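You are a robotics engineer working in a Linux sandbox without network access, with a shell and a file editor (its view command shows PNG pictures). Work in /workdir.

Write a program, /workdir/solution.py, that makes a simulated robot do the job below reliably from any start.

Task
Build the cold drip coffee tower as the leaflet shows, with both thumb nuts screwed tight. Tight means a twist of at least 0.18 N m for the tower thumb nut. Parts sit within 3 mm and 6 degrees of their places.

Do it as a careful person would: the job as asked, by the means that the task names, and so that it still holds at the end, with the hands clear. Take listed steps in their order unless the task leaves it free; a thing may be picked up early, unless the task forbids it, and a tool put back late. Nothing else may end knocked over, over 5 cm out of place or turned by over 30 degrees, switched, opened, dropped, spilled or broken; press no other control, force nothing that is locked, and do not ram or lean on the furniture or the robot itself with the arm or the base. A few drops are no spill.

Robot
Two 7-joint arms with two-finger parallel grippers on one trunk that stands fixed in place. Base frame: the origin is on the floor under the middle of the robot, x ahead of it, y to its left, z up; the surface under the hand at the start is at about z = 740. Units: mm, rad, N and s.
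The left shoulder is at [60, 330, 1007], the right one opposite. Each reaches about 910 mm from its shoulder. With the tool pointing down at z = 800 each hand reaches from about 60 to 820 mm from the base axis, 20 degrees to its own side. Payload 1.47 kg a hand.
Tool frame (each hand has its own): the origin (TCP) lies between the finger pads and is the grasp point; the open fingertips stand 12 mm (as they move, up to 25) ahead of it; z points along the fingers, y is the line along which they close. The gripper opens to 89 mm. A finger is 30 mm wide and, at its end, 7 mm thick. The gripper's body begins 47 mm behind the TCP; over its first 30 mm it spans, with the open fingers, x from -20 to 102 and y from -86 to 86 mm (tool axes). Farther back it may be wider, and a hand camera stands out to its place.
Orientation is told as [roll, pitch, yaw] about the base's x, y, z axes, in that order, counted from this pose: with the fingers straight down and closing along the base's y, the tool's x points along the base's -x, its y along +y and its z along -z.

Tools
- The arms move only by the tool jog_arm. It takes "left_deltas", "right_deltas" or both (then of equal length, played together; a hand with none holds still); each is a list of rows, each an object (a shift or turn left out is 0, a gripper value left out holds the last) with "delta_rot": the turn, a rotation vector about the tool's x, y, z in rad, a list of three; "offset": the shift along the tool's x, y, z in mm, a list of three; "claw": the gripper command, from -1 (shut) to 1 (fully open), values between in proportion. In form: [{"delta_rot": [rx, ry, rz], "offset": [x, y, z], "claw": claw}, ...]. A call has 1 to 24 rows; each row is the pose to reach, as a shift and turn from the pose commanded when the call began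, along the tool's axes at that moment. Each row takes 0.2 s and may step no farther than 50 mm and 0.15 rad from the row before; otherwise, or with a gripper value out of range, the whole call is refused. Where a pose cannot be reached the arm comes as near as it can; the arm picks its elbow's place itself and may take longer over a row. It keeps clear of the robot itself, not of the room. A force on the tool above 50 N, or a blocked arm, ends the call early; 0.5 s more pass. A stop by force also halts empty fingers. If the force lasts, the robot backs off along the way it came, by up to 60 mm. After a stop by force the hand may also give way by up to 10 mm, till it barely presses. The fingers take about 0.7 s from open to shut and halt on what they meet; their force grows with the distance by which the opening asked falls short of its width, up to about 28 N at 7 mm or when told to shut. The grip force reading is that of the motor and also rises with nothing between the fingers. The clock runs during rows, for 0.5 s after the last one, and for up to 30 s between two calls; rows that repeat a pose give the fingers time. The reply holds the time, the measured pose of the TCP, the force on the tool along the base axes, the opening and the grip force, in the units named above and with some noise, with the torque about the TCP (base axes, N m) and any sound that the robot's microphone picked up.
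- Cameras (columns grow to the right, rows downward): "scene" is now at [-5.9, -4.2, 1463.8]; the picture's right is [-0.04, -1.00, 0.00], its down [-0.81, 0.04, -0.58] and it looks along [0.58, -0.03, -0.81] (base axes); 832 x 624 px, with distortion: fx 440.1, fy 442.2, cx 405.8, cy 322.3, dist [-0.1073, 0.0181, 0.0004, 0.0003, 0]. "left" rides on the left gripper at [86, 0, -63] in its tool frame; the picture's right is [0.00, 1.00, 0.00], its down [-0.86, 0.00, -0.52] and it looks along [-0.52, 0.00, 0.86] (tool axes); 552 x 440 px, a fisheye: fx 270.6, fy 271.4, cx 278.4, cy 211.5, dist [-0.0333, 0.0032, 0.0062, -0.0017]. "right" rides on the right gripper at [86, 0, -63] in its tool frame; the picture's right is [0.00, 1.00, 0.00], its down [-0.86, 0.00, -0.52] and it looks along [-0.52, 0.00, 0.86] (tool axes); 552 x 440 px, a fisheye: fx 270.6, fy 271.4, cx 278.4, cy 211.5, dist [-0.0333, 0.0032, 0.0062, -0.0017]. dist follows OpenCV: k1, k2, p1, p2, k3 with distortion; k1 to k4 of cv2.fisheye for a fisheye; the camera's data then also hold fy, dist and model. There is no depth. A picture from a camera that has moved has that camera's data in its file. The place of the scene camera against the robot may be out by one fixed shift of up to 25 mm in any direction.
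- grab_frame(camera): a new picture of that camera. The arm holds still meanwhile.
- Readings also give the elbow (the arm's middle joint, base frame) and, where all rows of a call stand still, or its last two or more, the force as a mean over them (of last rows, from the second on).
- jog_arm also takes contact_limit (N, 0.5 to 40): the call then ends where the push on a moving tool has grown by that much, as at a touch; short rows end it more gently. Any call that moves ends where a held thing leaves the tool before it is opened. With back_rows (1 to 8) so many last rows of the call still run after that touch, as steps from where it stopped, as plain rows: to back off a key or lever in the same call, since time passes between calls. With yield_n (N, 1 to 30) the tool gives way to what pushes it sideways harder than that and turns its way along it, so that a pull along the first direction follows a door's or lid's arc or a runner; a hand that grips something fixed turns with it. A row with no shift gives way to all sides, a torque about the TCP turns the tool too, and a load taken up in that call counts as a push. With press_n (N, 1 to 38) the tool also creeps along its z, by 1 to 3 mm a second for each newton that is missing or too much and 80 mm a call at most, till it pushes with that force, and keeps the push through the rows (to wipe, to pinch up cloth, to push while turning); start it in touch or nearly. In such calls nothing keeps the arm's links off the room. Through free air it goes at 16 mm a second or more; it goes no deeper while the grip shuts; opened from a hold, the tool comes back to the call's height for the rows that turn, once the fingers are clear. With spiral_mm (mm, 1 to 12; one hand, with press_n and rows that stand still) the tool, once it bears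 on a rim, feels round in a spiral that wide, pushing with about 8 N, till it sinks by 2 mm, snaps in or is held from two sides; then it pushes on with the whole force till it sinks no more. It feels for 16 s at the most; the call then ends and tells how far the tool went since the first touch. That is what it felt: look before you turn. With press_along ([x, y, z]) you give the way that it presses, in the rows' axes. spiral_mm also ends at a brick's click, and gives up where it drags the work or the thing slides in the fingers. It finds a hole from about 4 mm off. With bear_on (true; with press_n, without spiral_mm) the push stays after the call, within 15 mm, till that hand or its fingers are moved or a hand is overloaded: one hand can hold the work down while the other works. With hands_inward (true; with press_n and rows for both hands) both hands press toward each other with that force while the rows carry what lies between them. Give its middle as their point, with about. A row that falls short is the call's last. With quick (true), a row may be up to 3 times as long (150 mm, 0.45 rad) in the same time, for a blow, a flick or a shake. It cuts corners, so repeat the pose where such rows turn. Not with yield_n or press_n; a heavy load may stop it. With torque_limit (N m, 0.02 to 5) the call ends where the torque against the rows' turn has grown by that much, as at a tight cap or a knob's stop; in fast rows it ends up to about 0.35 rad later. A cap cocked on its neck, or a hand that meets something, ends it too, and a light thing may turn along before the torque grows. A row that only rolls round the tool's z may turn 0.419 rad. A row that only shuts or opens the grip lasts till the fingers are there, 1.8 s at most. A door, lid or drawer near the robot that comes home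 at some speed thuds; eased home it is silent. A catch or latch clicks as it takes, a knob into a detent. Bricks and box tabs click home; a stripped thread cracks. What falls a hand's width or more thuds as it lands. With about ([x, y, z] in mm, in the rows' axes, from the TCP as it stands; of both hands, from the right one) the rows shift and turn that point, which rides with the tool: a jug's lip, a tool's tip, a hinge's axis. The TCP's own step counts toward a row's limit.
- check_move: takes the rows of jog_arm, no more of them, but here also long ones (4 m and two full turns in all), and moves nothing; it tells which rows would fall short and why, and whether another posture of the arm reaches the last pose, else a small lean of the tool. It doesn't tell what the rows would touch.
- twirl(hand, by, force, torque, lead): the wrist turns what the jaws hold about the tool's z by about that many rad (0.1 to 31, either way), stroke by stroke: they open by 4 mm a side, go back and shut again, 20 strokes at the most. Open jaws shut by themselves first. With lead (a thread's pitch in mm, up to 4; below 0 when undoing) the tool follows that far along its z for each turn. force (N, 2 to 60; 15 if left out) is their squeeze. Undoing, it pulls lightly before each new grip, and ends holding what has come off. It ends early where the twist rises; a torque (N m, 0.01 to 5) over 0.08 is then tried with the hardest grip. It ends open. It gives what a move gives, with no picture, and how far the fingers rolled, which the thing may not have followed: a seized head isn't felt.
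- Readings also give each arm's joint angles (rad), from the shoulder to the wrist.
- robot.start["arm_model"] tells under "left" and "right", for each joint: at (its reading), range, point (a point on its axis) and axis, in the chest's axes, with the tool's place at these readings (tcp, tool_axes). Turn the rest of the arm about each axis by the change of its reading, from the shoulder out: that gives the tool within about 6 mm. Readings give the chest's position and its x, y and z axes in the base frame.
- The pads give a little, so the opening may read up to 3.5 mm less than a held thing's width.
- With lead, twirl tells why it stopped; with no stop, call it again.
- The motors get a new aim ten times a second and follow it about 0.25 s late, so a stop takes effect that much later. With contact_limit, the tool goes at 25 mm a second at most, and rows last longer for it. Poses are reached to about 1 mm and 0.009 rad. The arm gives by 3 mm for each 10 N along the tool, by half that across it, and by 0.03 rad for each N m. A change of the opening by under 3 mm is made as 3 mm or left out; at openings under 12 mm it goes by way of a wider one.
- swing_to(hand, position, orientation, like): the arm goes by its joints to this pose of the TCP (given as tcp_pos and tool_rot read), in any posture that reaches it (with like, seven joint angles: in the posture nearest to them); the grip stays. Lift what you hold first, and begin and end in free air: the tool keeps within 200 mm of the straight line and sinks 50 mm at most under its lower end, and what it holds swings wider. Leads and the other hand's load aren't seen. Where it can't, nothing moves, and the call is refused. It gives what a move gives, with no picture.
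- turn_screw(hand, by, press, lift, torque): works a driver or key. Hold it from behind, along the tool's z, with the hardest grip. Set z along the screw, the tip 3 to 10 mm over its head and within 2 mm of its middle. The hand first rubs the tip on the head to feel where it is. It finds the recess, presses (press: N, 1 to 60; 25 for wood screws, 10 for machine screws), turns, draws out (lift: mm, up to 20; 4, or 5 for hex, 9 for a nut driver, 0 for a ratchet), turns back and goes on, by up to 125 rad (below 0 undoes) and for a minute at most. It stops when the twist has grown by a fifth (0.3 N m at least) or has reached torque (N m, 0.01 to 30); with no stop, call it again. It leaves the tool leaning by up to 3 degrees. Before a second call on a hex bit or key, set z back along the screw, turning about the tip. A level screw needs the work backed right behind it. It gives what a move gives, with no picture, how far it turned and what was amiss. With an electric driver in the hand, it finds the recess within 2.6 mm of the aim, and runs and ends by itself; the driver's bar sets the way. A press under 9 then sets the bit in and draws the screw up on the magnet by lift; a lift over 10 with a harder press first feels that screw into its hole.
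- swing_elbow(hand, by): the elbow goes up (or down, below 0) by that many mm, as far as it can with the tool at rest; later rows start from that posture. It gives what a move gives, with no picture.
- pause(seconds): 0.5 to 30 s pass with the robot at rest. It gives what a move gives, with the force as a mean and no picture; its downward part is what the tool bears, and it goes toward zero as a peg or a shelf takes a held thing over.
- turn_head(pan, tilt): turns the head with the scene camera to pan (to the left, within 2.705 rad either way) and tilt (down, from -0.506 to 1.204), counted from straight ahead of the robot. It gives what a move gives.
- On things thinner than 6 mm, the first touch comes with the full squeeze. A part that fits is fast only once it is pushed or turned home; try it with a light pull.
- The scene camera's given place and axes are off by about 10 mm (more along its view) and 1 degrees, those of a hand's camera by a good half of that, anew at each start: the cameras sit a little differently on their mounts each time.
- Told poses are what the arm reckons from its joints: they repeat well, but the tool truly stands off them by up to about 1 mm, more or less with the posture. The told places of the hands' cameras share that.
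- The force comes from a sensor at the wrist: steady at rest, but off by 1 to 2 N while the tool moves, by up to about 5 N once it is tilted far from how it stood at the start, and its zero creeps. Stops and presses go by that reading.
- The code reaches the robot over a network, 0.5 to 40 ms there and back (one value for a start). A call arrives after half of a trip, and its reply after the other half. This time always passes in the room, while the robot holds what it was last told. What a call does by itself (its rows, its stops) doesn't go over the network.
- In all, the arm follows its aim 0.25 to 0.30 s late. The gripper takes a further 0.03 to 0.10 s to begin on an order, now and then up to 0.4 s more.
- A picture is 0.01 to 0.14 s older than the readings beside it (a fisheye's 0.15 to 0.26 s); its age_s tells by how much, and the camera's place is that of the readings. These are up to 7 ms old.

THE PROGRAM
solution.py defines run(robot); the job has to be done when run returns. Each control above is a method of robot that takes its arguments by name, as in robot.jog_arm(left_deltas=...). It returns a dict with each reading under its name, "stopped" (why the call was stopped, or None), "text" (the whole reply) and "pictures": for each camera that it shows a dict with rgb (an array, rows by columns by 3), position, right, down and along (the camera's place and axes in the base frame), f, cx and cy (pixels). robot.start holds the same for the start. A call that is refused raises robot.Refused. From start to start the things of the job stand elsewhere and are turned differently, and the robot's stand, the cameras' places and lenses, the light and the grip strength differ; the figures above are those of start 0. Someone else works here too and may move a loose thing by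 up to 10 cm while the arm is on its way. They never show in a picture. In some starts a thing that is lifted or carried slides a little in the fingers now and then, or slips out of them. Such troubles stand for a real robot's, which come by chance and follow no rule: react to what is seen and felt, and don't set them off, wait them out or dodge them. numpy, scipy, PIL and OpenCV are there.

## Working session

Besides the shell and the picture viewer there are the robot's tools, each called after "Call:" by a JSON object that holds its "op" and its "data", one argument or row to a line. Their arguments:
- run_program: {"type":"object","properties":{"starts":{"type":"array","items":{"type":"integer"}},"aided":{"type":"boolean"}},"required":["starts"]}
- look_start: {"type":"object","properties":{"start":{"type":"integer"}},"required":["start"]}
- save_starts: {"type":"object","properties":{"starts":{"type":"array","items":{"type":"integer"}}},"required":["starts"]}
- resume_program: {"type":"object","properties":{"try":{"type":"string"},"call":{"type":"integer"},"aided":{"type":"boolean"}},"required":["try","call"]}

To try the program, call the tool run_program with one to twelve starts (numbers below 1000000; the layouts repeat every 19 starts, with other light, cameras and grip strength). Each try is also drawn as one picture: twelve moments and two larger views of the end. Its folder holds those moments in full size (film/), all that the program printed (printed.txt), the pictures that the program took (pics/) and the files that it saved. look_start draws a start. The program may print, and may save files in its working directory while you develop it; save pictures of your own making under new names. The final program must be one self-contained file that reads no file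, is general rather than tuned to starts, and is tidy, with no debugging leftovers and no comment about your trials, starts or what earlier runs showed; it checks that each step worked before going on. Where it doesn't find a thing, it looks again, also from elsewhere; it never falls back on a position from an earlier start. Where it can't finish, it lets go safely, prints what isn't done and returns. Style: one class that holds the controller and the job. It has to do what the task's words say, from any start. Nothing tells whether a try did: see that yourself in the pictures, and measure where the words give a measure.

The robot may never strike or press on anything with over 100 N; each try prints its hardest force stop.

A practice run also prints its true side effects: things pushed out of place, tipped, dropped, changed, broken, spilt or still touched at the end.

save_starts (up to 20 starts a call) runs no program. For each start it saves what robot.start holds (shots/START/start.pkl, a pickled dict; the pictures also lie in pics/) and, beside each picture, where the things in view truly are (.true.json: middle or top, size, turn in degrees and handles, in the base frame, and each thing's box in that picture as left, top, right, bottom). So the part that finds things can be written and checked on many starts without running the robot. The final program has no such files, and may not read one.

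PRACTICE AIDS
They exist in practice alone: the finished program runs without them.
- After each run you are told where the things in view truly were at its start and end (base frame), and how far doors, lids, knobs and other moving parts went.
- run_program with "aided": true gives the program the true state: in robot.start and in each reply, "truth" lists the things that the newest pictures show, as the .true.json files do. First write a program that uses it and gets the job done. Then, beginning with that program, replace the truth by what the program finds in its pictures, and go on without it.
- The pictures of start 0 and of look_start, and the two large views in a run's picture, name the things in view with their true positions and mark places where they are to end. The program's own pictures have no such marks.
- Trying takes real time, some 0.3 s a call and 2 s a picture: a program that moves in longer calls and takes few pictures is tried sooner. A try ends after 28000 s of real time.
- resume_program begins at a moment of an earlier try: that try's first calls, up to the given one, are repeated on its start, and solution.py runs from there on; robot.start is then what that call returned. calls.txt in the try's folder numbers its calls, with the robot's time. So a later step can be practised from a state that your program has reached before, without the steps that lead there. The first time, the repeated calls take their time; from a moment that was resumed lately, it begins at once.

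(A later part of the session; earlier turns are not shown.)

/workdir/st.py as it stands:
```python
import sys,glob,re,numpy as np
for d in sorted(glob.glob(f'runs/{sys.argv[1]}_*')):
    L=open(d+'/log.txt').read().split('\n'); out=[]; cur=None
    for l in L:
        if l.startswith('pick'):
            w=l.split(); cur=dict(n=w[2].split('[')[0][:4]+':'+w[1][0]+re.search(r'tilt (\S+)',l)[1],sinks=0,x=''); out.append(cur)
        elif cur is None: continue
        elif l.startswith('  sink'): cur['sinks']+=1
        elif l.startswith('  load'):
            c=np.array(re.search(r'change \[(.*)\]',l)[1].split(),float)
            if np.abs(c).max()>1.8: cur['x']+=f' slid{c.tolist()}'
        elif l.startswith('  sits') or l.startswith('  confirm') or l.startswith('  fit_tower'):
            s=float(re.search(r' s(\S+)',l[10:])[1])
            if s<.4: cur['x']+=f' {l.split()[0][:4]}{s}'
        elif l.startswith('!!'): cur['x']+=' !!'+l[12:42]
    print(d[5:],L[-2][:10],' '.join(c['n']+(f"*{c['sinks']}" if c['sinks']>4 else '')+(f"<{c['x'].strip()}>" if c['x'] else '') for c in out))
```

Call:
{"op": "run_program", "data": {
  "starts": [19,20,25,28,30,31,32,33,34,35,36,37],
  "aided": true
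}}

```text
start 19: the program ran to its end; ended at 1734 s after 762 calls; force stops 0; side effects: none; picture: runs/023_start19/film.png
truly, at the start (base frame, mm): drip tower base middle [509.0, -47.0, 842.0], turned -96.0 degrees; coffee beaker middle [523.0, 457.0, 767.0], turned 58.0 degrees; beaker funnel middle [371.0, 109.0, 747.0], turned 177.0 degrees; amber filter cup middle [351.0, -115.0, 761.0], turned -4.0 degrees; mesh basket middle [400.0, -218.0, 758.0], turned 19.0 degrees; spreader lid middle [419.0, -505.0, 748.0], turned 18.0 degrees; brass drip nozzle middle [564.0, -383.0, 756.0], turned -107.0 degrees; blue water flask middle [398.0, -326.0, 771.0], turned 105.0 degrees; wooden flask lid middle [482.0, -361.0, 775.0], turned -90.0 degrees; tower post middle [443.0, 124.0, 777.0], turned -5.0 degrees; tower post middle [307.0, 191.0, 777.0], turned -175.0 degrees; tower post middle [692.0, 254.0, 777.0], turned 36.0 degrees; tower post middle [432.0, 235.0, 787.0], turned 7.0 degrees; tower plate middle [437.0, 270.0, 745.0], turned -94.0 degrees; tower plate middle [658.0, -241.0, 745.0], turned -81.0 degrees; tower thumb nut middle [661.0, 111.0, 747.0], turned -5.0 degrees
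truly, at the end (base frame, mm): drip tower base middle [509.0, -48.0, 842.0], turned -96.0 degrees; coffee beaker middle [508.0, -48.0, 783.0], turned 64.0 degrees; beaker funnel middle [509.0, -48.0, 812.0], turned 179.0 degrees; amber filter cup middle [508.0, -47.0, 860.0], turned -9.0 degrees; mesh basket middle [508.0, -47.0, 872.0], turned 24.0 degrees; spreader lid middle [507.0, -47.0, 893.0], turned 24.0 degrees; brass drip nozzle middle [509.0, -48.0, 930.0], turned 178.0 degrees; blue water flask middle [510.0, -48.0, 966.0], turned 111.0 degrees; wooden flask lid middle [510.0, -48.0, 1004.0], turned -96.0 degrees; tower post middle [515.0, 18.0, 799.0], turned 56.0 degrees; tower post middle [503.0, -113.0, 884.0], turned 180.0 degrees; tower post middle [515.0, 18.0, 884.0], turned 32.0 degrees; tower post middle [502.0, -113.0, 799.0], turned 69.0 degrees; tower plate middle [509.0, -47.0, 927.0], turned 84.0 degrees; tower plate middle [508.0, -47.0, 842.0], turned -95.0 degrees; tower thumb nut middle [502.0, -113.0, 939.0], turned -28.0 degrees
bea fun pos pos pla cup bas spr pos pos pla Setback: the plate does not go into its seat
pla Setback: the plate does not sit as it should
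nut nut noz Setback: the fingers missed the nozzle
noz fla lid The tower is built and both nuts are tight.

start 20: the program ran to its end; ended at 1146 s after 448 calls; force stops 0; side effects: none; picture: runs/023_start20/film.png
truly, at the start (base frame, mm): drip tower base middle [610.0, -150.0, 842.0], turned -90.0 degrees; coffee beaker middle [741.0, -90.0, 767.0], turned 9.0 degrees; beaker funnel middle [833.0, 97.0, 747.0], turned 129.0 degrees; amber filter cup middle [457.0, -496.0, 761.0], turned 77.0 degrees; mesh basket middle [423.0, -407.0, 758.0], turned -177.0 degrees; spreader lid middle [495.0, -635.0, 748.0], turned 69.0 degrees; brass drip nozzle middle [487.0, -293.0, 756.0], turned 12.0 degrees; blue water flask middle [483.0, -203.0, 771.0], turned 39.0 degrees; wooden flask lid middle [574.0, -482.0, 775.0], turned -85.0 degrees; tower post middle [557.0, 59.0, 787.0], turned -153.0 degrees; tower post middle [509.0, -6.0, 777.0], turned -65.0 degrees; tower post middle [440.0, 7.0, 777.0], turned 72.0 degrees; tower post middle [392.0, 216.0, 777.0], turned -94.0 degrees; tower plate middle [563.0, 125.0, 745.0], turned -91.0 degrees; tower plate middle [673.0, -507.0, 745.0], turned -107.0 degrees; tower thumb nut middle [462.0, 262.0, 747.0], turned 75.0 degrees
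truly, at the end (base frame, mm): drip tower base middle [610.0, -150.0, 842.0], turned -90.0 degrees; coffee beaker middle [610.0, -150.0, 783.0], turned 122.0 degrees; beaker funnel middle [611.0, -150.0, 812.0], turned 118.0 degrees; amber filter cup middle [611.0, -149.0, 860.0], turned 76.0 degrees; mesh basket middle [612.0, -149.0, 872.0], turned -177.0 degrees; spreader lid middle [612.0, -150.0, 893.0], turned 68.0 degrees; brass drip nozzle middle [611.0, -150.0, 930.0], turned 12.0 degrees; blue water flask middle [612.0, -150.0, 966.0], turned 39.0 degrees; wooden flask lid middle [612.0, -150.0, 1004.0], turned -86.0 degrees; tower post middle [610.0, -216.0, 799.0], turned -154.0 degrees; tower post middle [611.0, -216.0, 884.0], turned -67.0 degrees; tower post middle [611.0, -84.0, 799.0], turned 144.0 degrees; tower post middle [611.0, -84.0, 884.0], turned -92.0 degrees; tower plate middle [610.0, -149.0, 842.0], turned -90.0 degrees; tower plate middle [611.0, -150.0, 927.0], turned -90.0 degrees; tower thumb nut middle [611.0, -84.0, 939.0], turned 63.0 degrees
bea fun pos pos pla cup bas spr pos pos pla nut nut noz fla lid The tower is built and both nuts are tight.

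start 25: the program ran to its end; ended at 1281 s after 525 calls; force stops 0; side effects: none; picture: runs/023_start25/film.png
truly, at the start (base frame, mm): drip tower base middle [579.0, -117.0, 842.0], turned 0.0 degrees; coffee beaker middle [772.0, -67.0, 767.0], turned -39.0 degrees; beaker funnel middle [542.0, 100.0, 747.0], turned 137.0 degrees; amber filter cup middle [607.0, -224.0, 761.0], turned -36.0 degrees; mesh basket middle [658.0, -314.0, 758.0], turned 6.0 degrees; spreader lid middle [525.0, -335.0, 748.0], turned 3.0 degrees; brass drip nozzle middle [471.0, -552.0, 756.0], turned -31.0 degrees; blue water flask middle [717.0, -427.0, 781.0], turned 74.0 degrees; wooden flask lid middle [611.0, -528.0, 775.0], turned -92.0 degrees; tower post middle [488.0, 71.0, 777.0], turned 87.0 degrees; tower post middle [691.0, 256.0, 777.0], turned 28.0 degrees; tower post middle [499.0, -3.0, 777.0], turned 43.0 degrees; tower post middle [502.0, 200.0, 777.0], turned -130.0 degrees; tower plate middle [635.0, 42.0, 745.0], turned -97.0 degrees; tower plate middle [706.0, -461.0, 745.0], turned -83.0 degrees; tower thumb nut middle [559.0, 203.0, 747.0], turned 151.0 degrees
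truly, at the end (base frame, mm): drip tower base middle [579.0, -116.0, 842.0], turned -1.0 degrees; coffee beaker middle [579.0, -116.0, 783.0], turned -18.0 degrees; beaker funnel middle [579.0, -116.0, 812.0], turned 137.0 degrees; amber filter cup middle [580.0, -115.0, 860.0], turned -38.0 degrees; mesh basket middle [581.0, -114.0, 872.0], turned 5.0 degrees; brass drip nozzle middle [578.0, -115.0, 930.0], turned -33.0 degrees; blue water flask middle [579.0, -115.0, 966.0], turned 73.0 degrees; wooden flask lid middle [579.0, -115.0, 1004.0], turned -93.0 degrees; tower post middle [644.0, -117.0, 799.0], turned 85.0 degrees; tower post middle [512.0, -114.0, 884.0], turned 27.0 degrees; tower post middle [513.0, -115.0, 799.0], turned 44.0 degrees; tower plate middle [580.0, -115.0, 842.0], turned 179.0 degrees; tower plate middle [578.0, -116.0, 927.0], turned -2.0 degrees; tower thumb nut middle [645.0, -117.0, 939.0], turned 96.0 degrees; tower thumb nut middle [513.0, -114.0, 939.0], turned 43.0 degrees
bea fun pos pos pla cup bas spr pos pos pla nut nut noz fla lid The tower is built and both nuts are tight.

start 28: the program ran to its end; ended at 1190 s after 461 calls; force stops 0; side effects: none; picture: runs/023_start28/film.png
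truly, at the start (base frame, mm): drip tower base middle [439.0, -158.0, 842.0], turned 34.0 degrees; coffee beaker middle [571.0, 357.0, 767.0], turned -81.0 degrees; beaker funnel middle [450.0, 323.0, 747.0], turned 95.0 degrees; amber filter cup middle [641.0, -117.0, 761.0], turned -33.0 degrees; mesh basket middle [599.0, -491.0, 758.0], turned 79.0 degrees; spreader lid middle [351.0, -536.0, 748.0], turned 162.0 degrees; brass drip nozzle middle [617.0, -6.0, 756.0], turned -135.0 degrees; blue water flask middle [345.0, -325.0, 771.0], turned 171.0 degrees; wooden flask lid middle [490.0, -438.0, 775.0], turned -90.0 degrees; tower post middle [456.0, 24.0, 777.0], turned -149.0 degrees; tower post middle [639.0, 179.0, 777.0], turned 6.0 degrees; tower post middle [611.0, 49.0, 777.0], turned -40.0 degrees; tower post middle [443.0, 142.0, 760.0], turned -54.0 degrees; tower plate middle [468.0, 163.0, 745.0], turned -99.0 degrees; tower plate middle [591.0, -323.0, 745.0], turned 91.0 degrees; tower thumb nut middle [659.0, 251.0, 747.0], turned -37.0 degrees
truly, at the end (base frame, mm): drip tower base middle [439.0, -157.0, 842.0], turned 34.0 degrees; coffee beaker middle [440.0, -158.0, 783.0], turned -81.0 degrees; beaker funnel middle [440.0, -158.0, 812.0], turned 95.0 degrees; amber filter cup middle [441.0, -157.0, 860.0], turned -33.0 degrees; mesh basket middle [441.0, -157.0, 872.0], turned 78.0 degrees; spreader lid middle [442.0, -156.0, 893.0], turned 161.0 degrees; brass drip nozzle middle [439.0, -158.0, 930.0], turned -136.0 degrees; blue water flask middle [439.0, -158.0, 966.0], turned 170.0 degrees; wooden flask lid middle [439.0, -158.0, 1004.0], turned -90.0 degrees; tower post middle [384.0, -194.0, 799.0], turned -140.0 degrees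; tower post middle [384.0, -194.0, 884.0], turned 5.0 degrees; tower post middle [494.0, -121.0, 799.0], turned 4.0 degrees; tower post middle [494.0, -121.0, 884.0], turned -79.0 degrees; tower plate middle [439.0, -158.0, 927.0], turned -146.0 degrees; tower plate middle [440.0, -157.0, 842.0], turned 34.0 degrees; tower thumb nut middle [384.0, -194.0, 939.0], turned -56.0 degrees
bea Setback: the beaker does not sit as it should
fun pos pos pla cup bas spr pos pos pla nut nut noz fla lid The tower is built and both nuts are tight.

start 30: the program ran to its end; ended at 1442 s after 569 calls; force stops 0; side effects: none; picture: runs/023_start30/film.png
truly, at the start (base frame, mm): drip tower base middle [482.0, 121.0, 842.0], turned 14.0 degrees; coffee beaker middle [316.0, 181.0, 767.0], turned -72.0 degrees; beaker funnel middle [472.0, 464.0, 747.0], turned -70.0 degrees; amber filter cup middle [472.0, -18.0, 761.0], turned 4.0 degrees; mesh basket middle [335.0, -414.0, 758.0], turned -170.0 degrees; spreader lid middle [333.0, -282.0, 748.0], turned -116.0 degrees; brass drip nozzle middle [347.0, -218.0, 754.0], turned 24.0 degrees; blue water flask middle [365.0, -17.0, 771.0], turned 131.0 degrees; wooden flask lid middle [460.0, -237.0, 775.0], turned -103.0 degrees; tower post middle [341.0, 406.0, 777.0], turned -120.0 degrees; tower post middle [624.0, 373.0, 750.0], turned -86.0 degrees; tower post middle [528.0, 267.0, 789.0], turned 114.0 degrees; tower post middle [336.0, 102.0, 777.0], turned -112.0 degrees; tower plate middle [375.0, 287.0, 745.0], turned -15.0 degrees; tower plate middle [580.0, -295.0, 745.0], turned -93.0 degrees; tower thumb nut middle [654.0, 321.0, 747.0], turned -171.0 degrees
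truly, at the end (base frame, mm): drip tower base middle [482.0, 121.0, 842.0], turned 14.0 degrees; coffee beaker middle [483.0, 121.0, 783.0], turned -70.0 degrees; beaker funnel middle [483.0, 121.0, 812.0], turned -71.0 degrees; brass drip nozzle middle [483.0, 121.0, 930.0], turned 24.0 degrees; blue water flask middle [483.0, 121.0, 966.0], turned 134.0 degrees; wooden flask lid middle [484.0, 121.0, 1004.0], turned -100.0 degrees; tower post middle [547.0, 137.0, 799.0], turned -106.0 degrees; tower post middle [418.0, 105.0, 799.0], turned 105.0 degrees; tower post middle [418.0, 106.0, 884.0], turned -107.0 degrees; tower plate middle [483.0, 122.0, 927.0], turned 14.0 degrees; tower plate middle [483.0, 122.0, 842.0], turned -166.0 degrees; tower thumb nut middle [418.0, 105.0, 939.0], turned 171.0 degrees; tower thumb nut middle [546.0, 137.0, 939.0], turned -151.0 degrees; peg board middle [553.0, 342.0, 755.0], turned -91.0 degrees
bea fun Setback: the fingers missed the funnel
fun pos pos pla cup bas spr pos pos pla nut nut noz fla lid The tower is built and both nuts are tight.

start 31: the program ran to its end; ended at 1331 s after 526 calls; force stops 0; side effects: none; picture: runs/023_start31/film.png
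truly, at the start (base frame, mm): drip tower base middle [622.0, 53.0, 842.0], turned -86.0 degrees; coffee beaker middle [470.0, 55.0, 767.0], turned 173.0 degrees; beaker funnel middle [399.0, 148.0, 747.0], turned -66.0 degrees; amber filter cup middle [505.0, -60.0, 761.0], turned -39.0 degrees; mesh basket middle [434.0, -384.0, 758.0], turned 96.0 degrees; spreader lid middle [374.0, -261.0, 748.0], turned -16.0 degrees; brass drip nozzle middle [376.0, 0.0, 756.0], turned -17.0 degrees; blue water flask middle [719.0, -312.0, 771.0], turned -100.0 degrees; wooden flask lid middle [538.0, -286.0, 775.0], turned -62.0 degrees; tower post middle [540.0, 439.0, 777.0], turned 117.0 degrees; tower post middle [490.0, 297.0, 777.0], turned 158.0 degrees; tower post middle [719.0, 218.0, 777.0], turned -107.0 degrees; tower post middle [474.0, 157.0, 777.0], turned -179.0 degrees; tower plate middle [544.0, 257.0, 745.0], turned -97.0 degrees; tower plate middle [678.0, -159.0, 745.0], turned -86.0 degrees; tower thumb nut middle [742.0, 392.0, 747.0], turned -26.0 degrees
truly, at the end (base frame, mm): drip tower base middle [622.0, 53.0, 842.0], turned -87.0 degrees; coffee beaker middle [623.0, 53.0, 783.0], turned 175.0 degrees; beaker funnel middle [624.0, 53.0, 812.0], turned -51.0 degrees; amber filter cup middle [622.0, 52.0, 860.0], turned -35.0 degrees; mesh basket middle [623.0, 52.0, 872.0], turned 101.0 degrees; spreader lid middle [623.0, 51.0, 893.0], turned -13.0 degrees; brass drip nozzle middle [623.0, 54.0, 930.0], turned -14.0 degrees; blue water flask middle [623.0, 54.0, 966.0], turned -97.0 degrees; wooden flask lid middle [623.0, 54.0, 1004.0], turned -81.0 degrees; tower post middle [618.0, 119.0, 799.0], turned 167.0 degrees; tower post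 middle [618.0, 119.0, 884.0], turned 165.0 degrees; tower post middle [625.0, -12.0, 884.0], turned -103.0 degrees; tower post middle [626.0, -13.0, 799.0], turned 95.0 degrees; tower plate middle [622.0, 53.0, 842.0], turned -86.0 degrees; tower plate middle [623.0, 54.0, 927.0], turned -87.0 degrees; tower thumb nut middle [618.0, 119.0, 939.0], turned -156.0 degrees
bea fun pos pos pla cup bas spr pos Setback: the post does not sit as it should
pos pla nut Setback: the fingers missed the nut
nut nut noz fla lid The tower is built and both nuts are tight.

start 32: the program ran to its end; ended at 1098 s after 412 calls; force stops 0; side effects: none; picture: runs/023_start32/film.png
truly, at the start (base frame, mm): drip tower base middle [531.0, 26.0, 842.0], turned -97.0 degrees; coffee beaker middle [405.0, 420.0, 767.0], turned 126.0 degrees; beaker funnel middle [682.0, 36.0, 747.0], turned -66.0 degrees; amber filter cup middle [392.0, -294.0, 761.0], turned 125.0 degrees; mesh basket middle [604.0, -135.0, 758.0], turned 145.0 degrees; spreader lid middle [399.0, -55.0, 748.0], turned 108.0 degrees; brass drip nozzle middle [509.0, -481.0, 756.0], turned -40.0 degrees; blue water flask middle [500.0, -211.0, 770.0], turned -176.0 degrees; wooden flask lid middle [478.0, -404.0, 775.0], turned -94.0 degrees; tower post middle [687.0, 125.0, 777.0], turned -69.0 degrees; tower post middle [699.0, 161.0, 777.0], turned 89.0 degrees; tower post middle [626.0, 243.0, 789.0], turned -117.0 degrees; tower post middle [707.0, -132.0, 777.0], turned -79.0 degrees; tower plate middle [420.0, 232.0, 745.0], turned -123.0 degrees; tower plate middle [646.0, -431.0, 745.0], turned -78.0 degrees; tower thumb nut middle [549.0, 250.0, 747.0], turned 97.0 degrees
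truly, at the end (base frame, mm): drip tower base middle [531.0, 26.0, 842.0], turned -98.0 degrees; coffee beaker middle [532.0, 26.0, 783.0], turned 129.0 degrees; beaker funnel middle [533.0, 26.0, 812.0], turned -63.0 degrees; amber filter cup middle [532.0, 27.0, 860.0], turned 128.0 degrees; mesh basket middle [531.0, 28.0, 872.0], turned 148.0 degrees; spreader lid middle [532.0, 28.0, 893.0], turned 111.0 degrees; brass drip nozzle middle [531.0, 25.0, 930.0], turned -38.0 degrees; blue water flask middle [531.0, 25.0, 966.0], turned -165.0 degrees; wooden flask lid middle [531.0, 25.0, 1004.0], turned -90.0 degrees; tower post middle [540.0, 91.0, 884.0], turned -68.0 degrees; tower post middle [540.0, 91.0, 799.0], turned 46.0 degrees; tower post middle [522.0, -39.0, 799.0], turned -129.0 degrees; tower post middle [522.0, -39.0, 884.0], turned -72.0 degrees; tower plate middle [532.0, 27.0, 842.0], turned -98.0 degrees; tower plate middle [531.0, 26.0, 927.0], turned -98.0 degrees; tower thumb nut middle [522.0, -39.0, 939.0], turned 82.0 degrees
bea fun pos pos pla cup bas spr pos pos pla nut nut noz fla lid The tower is built and both nuts are tight.

start 33: the program ran to its end; ended at 1242 s after 486 calls; force stops 0; side effects: none; picture: runs/023_start33/film.png
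truly, at the start (base frame, mm): drip tower base middle [452.0, 74.0, 842.0], turned 85.0 degrees; coffee beaker middle [325.0, 240.0, 767.0], turned 79.0 degrees; beaker funnel middle [278.0, 374.0, 747.0], turned -175.0 degrees; amber filter cup middle [297.0, -40.0, 761.0], turned -143.0 degrees; mesh basket middle [314.0, -265.0, 758.0], turned 54.0 degrees; spreader lid middle [383.0, -392.0, 748.0], turned 156.0 degrees; brass drip nozzle middle [499.0, -83.0, 759.0], turned -101.0 degrees; blue water flask middle [496.0, -204.0, 766.0], turned 91.0 degrees; wooden flask lid middle [408.0, -221.0, 775.0], turned -100.0 degrees; tower post middle [341.0, 506.0, 777.0], turned 76.0 degrees; tower post middle [404.0, 429.0, 787.0], turned -13.0 degrees; tower post middle [318.0, 430.0, 777.0], turned -81.0 degrees; tower post middle [452.0, 270.0, 777.0], turned -70.0 degrees; tower plate middle [433.0, 461.0, 745.0], turned -98.0 degrees; tower plate middle [576.0, -202.0, 745.0], turned -94.0 degrees; tower thumb nut middle [462.0, 244.0, 747.0], turned -151.0 degrees
truly, at the end (base frame, mm): drip tower base middle [452.0, 74.0, 842.0], turned 85.0 degrees; coffee beaker middle [453.0, 74.0, 783.0], turned 74.0 degrees; beaker funnel middle [453.0, 74.0, 812.0], turned -158.0 degrees; amber filter cup middle [453.0, 75.0, 860.0], turned -148.0 degrees; mesh basket middle [453.0, 75.0, 872.0], turned 51.0 degrees; spreader lid middle [454.0, 76.0, 893.0], turned 152.0 degrees; brass drip nozzle middle [452.0, 74.0, 930.0], turned -126.0 degrees; blue water flask middle [452.0, 74.0, 966.0], turned 85.0 degrees; wooden flask lid middle [453.0, 73.0, 1004.0], turned -104.0 degrees; tower post middle [458.0, 140.0, 884.0], turned 71.0 degrees; tower post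 middle [447.0, 8.0, 799.0], turned -18.0 degrees; tower post middle [447.0, 8.0, 884.0], turned -86.0 degrees; tower post middle [457.0, 140.0, 799.0], turned -86.0 degrees; tower plate middle [453.0, 74.0, 842.0], turned -94.0 degrees; tower plate middle [452.0, 75.0, 927.0], turned -94.0 degrees; tower thumb nut middle [457.0, 140.0, 939.0], turned -174.0 degrees
bea fun pos pos pla cup bas spr pos pos pla nut nut noz fla Setback: the tower is no longer where it was
fla lid The tower is built and both nuts are tight.

start 34: the program ran to its end; ended at 1744 s after 731 calls; force stops 0; side effects: none; picture: runs/023_start34/film.png
truly, at the start (base frame, mm): drip tower base middle [712.0, 57.0, 842.0], turned -178.0 degrees; coffee beaker middle [496.0, 212.0, 767.0], turned 170.0 degrees; beaker funnel middle [457.0, 487.0, 747.0], turned -72.0 degrees; amber filter cup middle [549.0, 43.0, 761.0], turned -94.0 degrees; mesh basket middle [413.0, 30.0, 758.0], turned -83.0 degrees; spreader lid middle [473.0, -395.0, 748.0], turned 152.0 degrees; brass drip nozzle middle [481.0, -21.0, 756.0], turned -8.0 degrees; blue water flask middle [609.0, -413.0, 771.0], turned 170.0 degrees; wooden flask lid middle [520.0, -255.0, 775.0], turned -96.0 degrees; tower post middle [556.0, 458.0, 777.0], turned 163.0 degrees; tower post middle [794.0, 152.0, 777.0], turned 58.0 degrees; tower post middle [510.0, 393.0, 777.0], turned 84.0 degrees; tower post middle [611.0, 271.0, 760.0], turned 168.0 degrees; tower plate middle [600.0, 235.0, 745.0], turned -98.0 degrees; tower plate middle [666.0, -116.0, 745.0], turned 104.0 degrees; tower thumb nut middle [573.0, 362.0, 747.0], turned 170.0 degrees
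truly, at the end (base frame, mm): drip tower base middle [575.0, 73.0, 842.0], turned 168.0 degrees; coffee beaker middle [576.0, 73.0, 783.0], turned 169.0 degrees; beaker funnel middle [576.0, 72.0, 812.0], turned -73.0 degrees; amber filter cup middle [577.0, 72.0, 860.0], turned -96.0 degrees; spreader lid middle [578.0, 72.0, 893.0], turned 152.0 degrees; brass drip nozzle middle [577.0, 72.0, 930.0], turned -43.0 degrees; blue water flask middle [577.0, 72.0, 966.0], turned 169.0 degrees; wooden flask lid middle [576.0, 73.0, 1004.0], turned -98.0 degrees; tower post middle [640.0, 59.0, 884.0], turned 46.0 degrees; tower post middle [511.0, 88.0, 799.0], turned 94.0 degrees; tower post middle [511.0, 87.0, 884.0], turned 55.0 degrees; tower plate middle [576.0, 73.0, 842.0], turned -12.0 degrees; tower plate middle [576.0, 73.0, 927.0], turned 168.0 degrees; tower thumb nut middle [640.0, 59.0, 939.0], turned 151.0 degrees; tower thumb nut middle [511.0, 87.0, 939.0], turned 82.0 degrees
bea Setback: the fingers missed the nozzle
bea fun pos pos pla cup bas spr pos pos pla nut nut noz fla lid The tower is built and both nuts are tight.

start 35: the program ran to its end; ended at 1359 s after 546 calls; force stops 0; side effects: none; picture: runs/023_start35/film.png
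truly, at the start (base frame, mm): drip tower base middle [641.0, 50.0, 842.0], turned -9.0 degrees; coffee beaker middle [728.0, 176.0, 767.0], turned -83.0 degrees; beaker funnel middle [497.0, 421.0, 747.0], turned -98.0 degrees; amber filter cup middle [425.0, 163.0, 761.0], turned 29.0 degrees; mesh basket middle [550.0, -437.0, 758.0], turned 22.0 degrees; spreader lid middle [446.0, -226.0, 748.0], turned -149.0 degrees; brass drip nozzle middle [622.0, -189.0, 756.0], turned 39.0 degrees; blue water flask middle [383.0, -348.0, 771.0], turned 45.0 degrees; wooden flask lid middle [542.0, -352.0, 775.0], turned -90.0 degrees; tower post middle [616.0, 415.0, 777.0], turned -63.0 degrees; tower post middle [467.0, 334.0, 777.0], turned 119.0 degrees; tower post middle [405.0, 453.0, 777.0], turned -86.0 degrees; tower post middle [636.0, 469.0, 777.0], turned 75.0 degrees; tower plate middle [519.0, 240.0, 745.0], turned -92.0 degrees; tower plate middle [656.0, -357.0, 745.0], turned 113.0 degrees; tower thumb nut middle [575.0, 277.0, 747.0], turned 87.0 degrees
truly, at the end (base frame, mm): drip tower base middle [564.0, 62.0, 842.0], turned -9.0 degrees; coffee beaker middle [565.0, 63.0, 783.0], turned -80.0 degrees; beaker funnel middle [565.0, 63.0, 812.0], turned -97.0 degrees; amber filter cup middle [563.0, 63.0, 860.0], turned 31.0 degrees; spreader lid middle [563.0, 63.0, 893.0], turned -146.0 degrees; brass drip nozzle middle [563.0, 63.0, 930.0], turned 43.0 degrees; blue water flask middle [563.0, 63.0, 966.0], turned 47.0 degrees; wooden flask lid middle [563.0, 64.0, 1004.0], turned -87.0 degrees; tower post middle [629.0, 53.0, 884.0], turned -67.0 degrees; tower post middle [499.0, 72.0, 799.0], turned 31.0 degrees; tower post middle [629.0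, 52.0, 799.0], turned -38.0 degrees; tower post middle [499.0, 72.0, 884.0], turned 76.0 degrees; tower plate middle [564.0, 63.0, 927.0], turned -8.0 degrees; tower plate middle [564.0, 63.0, 842.0], turned 171.0 degrees; tower thumb nut middle [629.0, 52.0, 939.0], turned 72.0 degrees; tower thumb nut middle [499.0, 73.0, 939.0], turned -41.0 degrees
bea fun pos pos pla cup bas spr pos pos pla nut nut Setback: the nut slipped out of the fingers
nut noz fla lid The tower is built and both nuts are tight.

start 36: the program ran to its end; ended at 1993 s after 883 calls; force stops 0; side effects: none; picture: runs/023_start36/film.png
truly, at the start (base frame, mm): drip tower base middle [446.0, 2.0, 842.0], turned 70.0 degrees; coffee beaker middle [343.0, 253.0, 767.0], turned -133.0 degrees; beaker funnel middle [355.0, 432.0, 747.0], turned -136.0 degrees; amber filter cup middle [324.0, -16.0, 761.0], turned -178.0 degrees; mesh basket middle [660.0, -75.0, 758.0], turned 151.0 degrees; spreader lid middle [488.0, -407.0, 748.0], turned 27.0 degrees; brass drip nozzle middle [332.0, -361.0, 756.0], turned -147.0 degrees; blue water flask middle [619.0, -271.0, 781.0], turned 68.0 degrees; wooden flask lid middle [434.0, -308.0, 775.0], turned -86.0 degrees; tower post middle [447.0, 414.0, 777.0], turned -21.0 degrees; tower post middle [540.0, 154.0, 777.0], turned -162.0 degrees; tower post middle [686.0, 310.0, 777.0], turned -17.0 degrees; tower post middle [556.0, 467.0, 777.0], turned 67.0 degrees; tower plate middle [594.0, 66.0, 745.0], turned -80.0 degrees; tower plate middle [632.0, -340.0, 745.0], turned 107.0 degrees; tower thumb nut middle [386.0, 539.0, 747.0], turned -57.0 degrees
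truly, at the end (base frame, mm): drip tower base middle [447.0, 2.0, 842.0], turned 70.0 degrees; coffee beaker middle [446.0, 1.0, 783.0], turned -136.0 degrees; beaker funnel middle [445.0, 1.0, 812.0], turned -134.0 degrees; amber filter cup middle [446.0, 2.0, 860.0], turned 174.0 degrees; mesh basket middle [447.0, 2.0, 872.0], turned 154.0 degrees; spreader lid middle [447.0, 1.0, 893.0], turned 36.0 degrees; brass drip nozzle middle [447.0, 1.0, 930.0], turned -143.0 degrees; blue water flask middle [447.0, 0.0, 966.0], turned 37.0 degrees; wooden flask lid middle [448.0, 0.0, 1004.0], turned -85.0 degrees; tower post middle [469.0, 64.0, 799.0], turned -20.0 degrees; tower post middle [424.0, -61.0, 884.0], turned -159.0 degrees; tower post middle [470.0, 63.0, 884.0], turned -10.0 degrees; tower post middle [425.0, -61.0, 799.0], turned 70.0 degrees; tower plate middle [446.0, 2.0, 842.0], turned -110.0 degrees; tower plate middle [447.0, 1.0, 927.0], turned 70.0 degrees; tower thumb nut middle [424.0, -60.0, 939.0], turned -73.0 degrees
bea Setback: the beaker is no longer where it was
bea fun pos pos pla Setback: the plate slipped out of the fingers
pla cup bas spr pos pos pla Setback: the plate slipped out of the fingers
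pla nut Setback: the nut slipped out of the fingers
nut nut Setback: the nut does not take the thread this way up
nut noz fla lid The tower is built and both nuts are tight.

start 37: the program ran to its end; ended at 1506 s after 581 calls; force stops 0; side effects: none; picture: runs/023_start37/film.png
truly, at the start (base frame, mm): drip tower base middle [636.0, -18.0, 842.0], turned -87.0 degrees; coffee beaker middle [608.0, 233.0, 767.0], turned -31.0 degrees; beaker funnel middle [527.0, -27.0, 747.0], turned -142.0 degrees; amber filter cup middle [504.0, -118.0, 761.0], turned 142.0 degrees; mesh basket middle [462.0, -283.0, 758.0], turned -26.0 degrees; spreader lid middle [572.0, -518.0, 748.0], turned -105.0 degrees; brass drip nozzle middle [809.0, -120.0, 766.0], turned -89.0 degrees; blue water flask middle [731.0, -262.0, 781.0], turned -86.0 degrees; wooden flask lid middle [591.0, -379.0, 775.0], turned -75.0 degrees; tower post middle [469.0, 249.0, 777.0], turned -32.0 degrees; tower post middle [485.0, 203.0, 777.0], turned -10.0 degrees; tower post middle [546.0, 16.0, 777.0], turned -176.0 degrees; tower post middle [692.0, 386.0, 777.0], turned -112.0 degrees; tower plate middle [791.0, -87.0, 745.0], turned -93.0 degrees; tower plate middle [713.0, -344.0, 745.0], turned -115.0 degrees; tower thumb nut middle [594.0, 119.0, 747.0], turned 36.0 degrees
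truly, at the end (base frame, mm): drip tower base middle [635.0, -18.0, 842.0], turned -87.0 degrees; coffee beaker middle [635.0, -18.0, 783.0], turned -27.0 degrees; beaker funnel middle [634.0, -18.0, 812.0], turned -138.0 degrees; amber filter cup middle [635.0, -17.0, 860.0], turned 146.0 degrees; mesh basket middle [634.0, -18.0, 872.0], turned -23.0 degrees; spreader lid middle [634.0, -18.0, 893.0], turned -102.0 degrees; brass drip nozzle middle [635.0, -18.0, 930.0], turned -92.0 degrees; blue water flask middle [635.0, -18.0, 966.0], turned -83.0 degrees; wooden flask lid middle [635.0, -18.0, 1004.0], turned -83.0 degrees; tower post middle [631.0, 48.0, 799.0], turned 52.0 degrees; tower post middle [639.0, -84.0, 799.0], turned -152.0 degrees; tower post middle [639.0, -84.0, 884.0], turned -173.0 degrees; tower post middle [631.0, 48.0, 884.0], turned -108.0 degrees; tower plate middle [634.0, -17.0, 927.0], turned -87.0 degrees; tower plate middle [635.0, -17.0, 842.0], turned -86.0 degrees; tower thumb nut middle [639.0, -84.0, 939.0], turned 20.0 degrees
bea fun pos pos pla cup bas spr pos pos pla nut Setback: the fingers missed the nut
nut nut noz fla lid The tower is built and both nuts are tight.
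```

```bash
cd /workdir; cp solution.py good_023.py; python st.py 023
```

```text
023_start19 real 3038  beak:l0 funn:l0 post:l35 post:l35 plat:r0 cup:l0 bask:l0 spre:r0 post:r0 post:l0 plat:l0*38<!!the plate does not go into its> plat:r0*28<!!the plate does not sit as it s> nut:l0 nut:r0 nozz:r0<!!the fingers missed the nozzle sits0.13> nozz:r120 nozz:r24 flas:r0 lid:r0<!! is built and both nuts are ti>
023_start20 real 2094  beak:r12*6<conf0.37> funn:l35 post:r35 post:r35 plat:r0 cup:r0 bask:r0 spre:r0 post:r0 post:r0 plat:r0 nut:r0 nut:l0 nut:r0 nozz:r0 flas:r0 lid:r0<!! is built and both nuts are ti>
023_start25 real 2363  beak:r24*8<slid[-2.4, 0.1, -0.9]> funn:l0 post:r35 post:r35 plat:r0*24 cup:r0 bask:r0*5 spre:r0 post:l0 post:r0 flas:r0 plat:r0 nut:l0 nut:l0 nut:r0*6 nozz:r0 flas:r0 lid:r0<!! is built and both nuts are ti>
023_start28 real 2118  beak:l0<sits0.25 !!the beaker does not sit as it> funn:l0 post:r35 post:r35 plat:r0 cup:r0 bask:r0 spre:r0 post:l0*6 post:l24 plat:l0 nut:l0 nut:r0 nozz:l0 flas:r0 lid:r0<!! is built and both nuts are ti>
023_start30 real 2568  beak:l0 funn:l0<!!the fingers missed the funnel> funn:l0 post:l35 post:l35 plat:r0*7 cup:l0*14 bask:r0 spre:r0 post:l0 post:l80 post:l55 plat:l0 nut:l0 nut:l12 nut:l0 nozz:r0 flas:l0 lid:l0<!! is built and both nuts are ti>
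023_start31 real 2325  beak:l0<conf0.38 conf0.38> funn:l0 post:l35 post:l35 plat:l0 cup:l0*5<conf0.36 conf0.35> bask:r0 spre:l0 post:l12<sits0.34 !!the post does not sit as it sh> post:l0 plat:r0 nut:l0<!!the fingers missed the nut sits0.14> nut:l0 nut:l35 nut:l0 nozz:l0 flas:r-12 lid:r12<!! is built and both nuts are ti>
023_start32 real 2032  beak:l0 funn:l0 post:l35 post:l35 plat:r0 cup:r0 bask:r0 spre:l0 post:r0 post:l0 plat:r0 nut:l0 nut:l0 nozz:r0 flas:l12<conf0.36 conf0.32> lid:r0<!! is built and both nuts are ti>
023_start33 real 2172  beak:l0*5 funn:l-12 post:l35 post:l35 plat:l0 cup:l0 bask:l0 spre:r0 post:l0 post:l0 plat:r0 nut:r0 nut:l0 nozz:r55<fit_0.33 fit_0.35> flas:l45<fit_0.2 !!the tower is no longer where i conf0.36> flas:l0 lid:l0<!! is built and both nuts are ti>
023_start34 real 2998  nozz:l0<!!the fingers missed the nozzle> cup:l0 post:l24 plat:l0 nut:l0 cup:l0 beak:l0 funn:l0 post:l35 post:l35 plat:l0*5 cup:l0 bask:l0 spre:r0*6<fit_0.39> post:l0 post:l-12 plat:r0*21 nut:l0 nut:l0 nozz:l120 nozz:r24*16<conf0.38 fit_0.38> flas:r0<slid[-2.9, 0.1, 0.4]> lid:r12<!! is built and both nuts are ti>
023_start35 real 2360  beak:l0 funn:l0 post:l35*9<slid[1.1, -0.0, 4.8]> post:l35 plat:r0 cup:l0 bask:r0 spre:l0 post:l0 post:l0 plat:l0 nut:l0 nut:l12 nut:r0<!!the nut slipped out of the fin sits0.11> nut:r0 nozz:r0 flas:r0 lid:r0<!! is built and both nuts are ti>
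023_start36 real 3315  beak:l0<conf0.02 conf0.03 !!the beaker is no longer where  sits0.12> beak:l0 funn:l0 post:l35 post:l35 plat:r0<!!the plate slipped out of the f sits0.12> plat:r0 cup:l0 bask:r0 spre:r0 post:l0 post:l0 flas:r0 plat:r0<!!the plate slipped out of the f sits0.12> plat:l0<slid[-0.2, -0.6, 5.8]> nut:r0<!!the nut slipped out of the fin sits0.17> nut:l0 nut:l50 nut:r0<!!the nut does not take the thre> nut:r120 nut:r80 nut:l0 nozz:r0 flas:r0 lid:r0*18<!! is built and both nuts are ti>
023_start37 real 2665  beak:l0 funn:l0 post:l35*5<slid[-1.5, -0.1, 2.5]> post:l35 nozz:r24 flas:r0 plat:r0 cup:l0 bask:r0 spre:r0 post:r0 post:l0 plat:r0 nut:l0 nut:r0<!!the fingers missed the nut sits0.13> nut:r0 nut:l-35 nut:l0 nozz:r0 flas:r0 lid:r12<!! is built and both nuts are ti>
```

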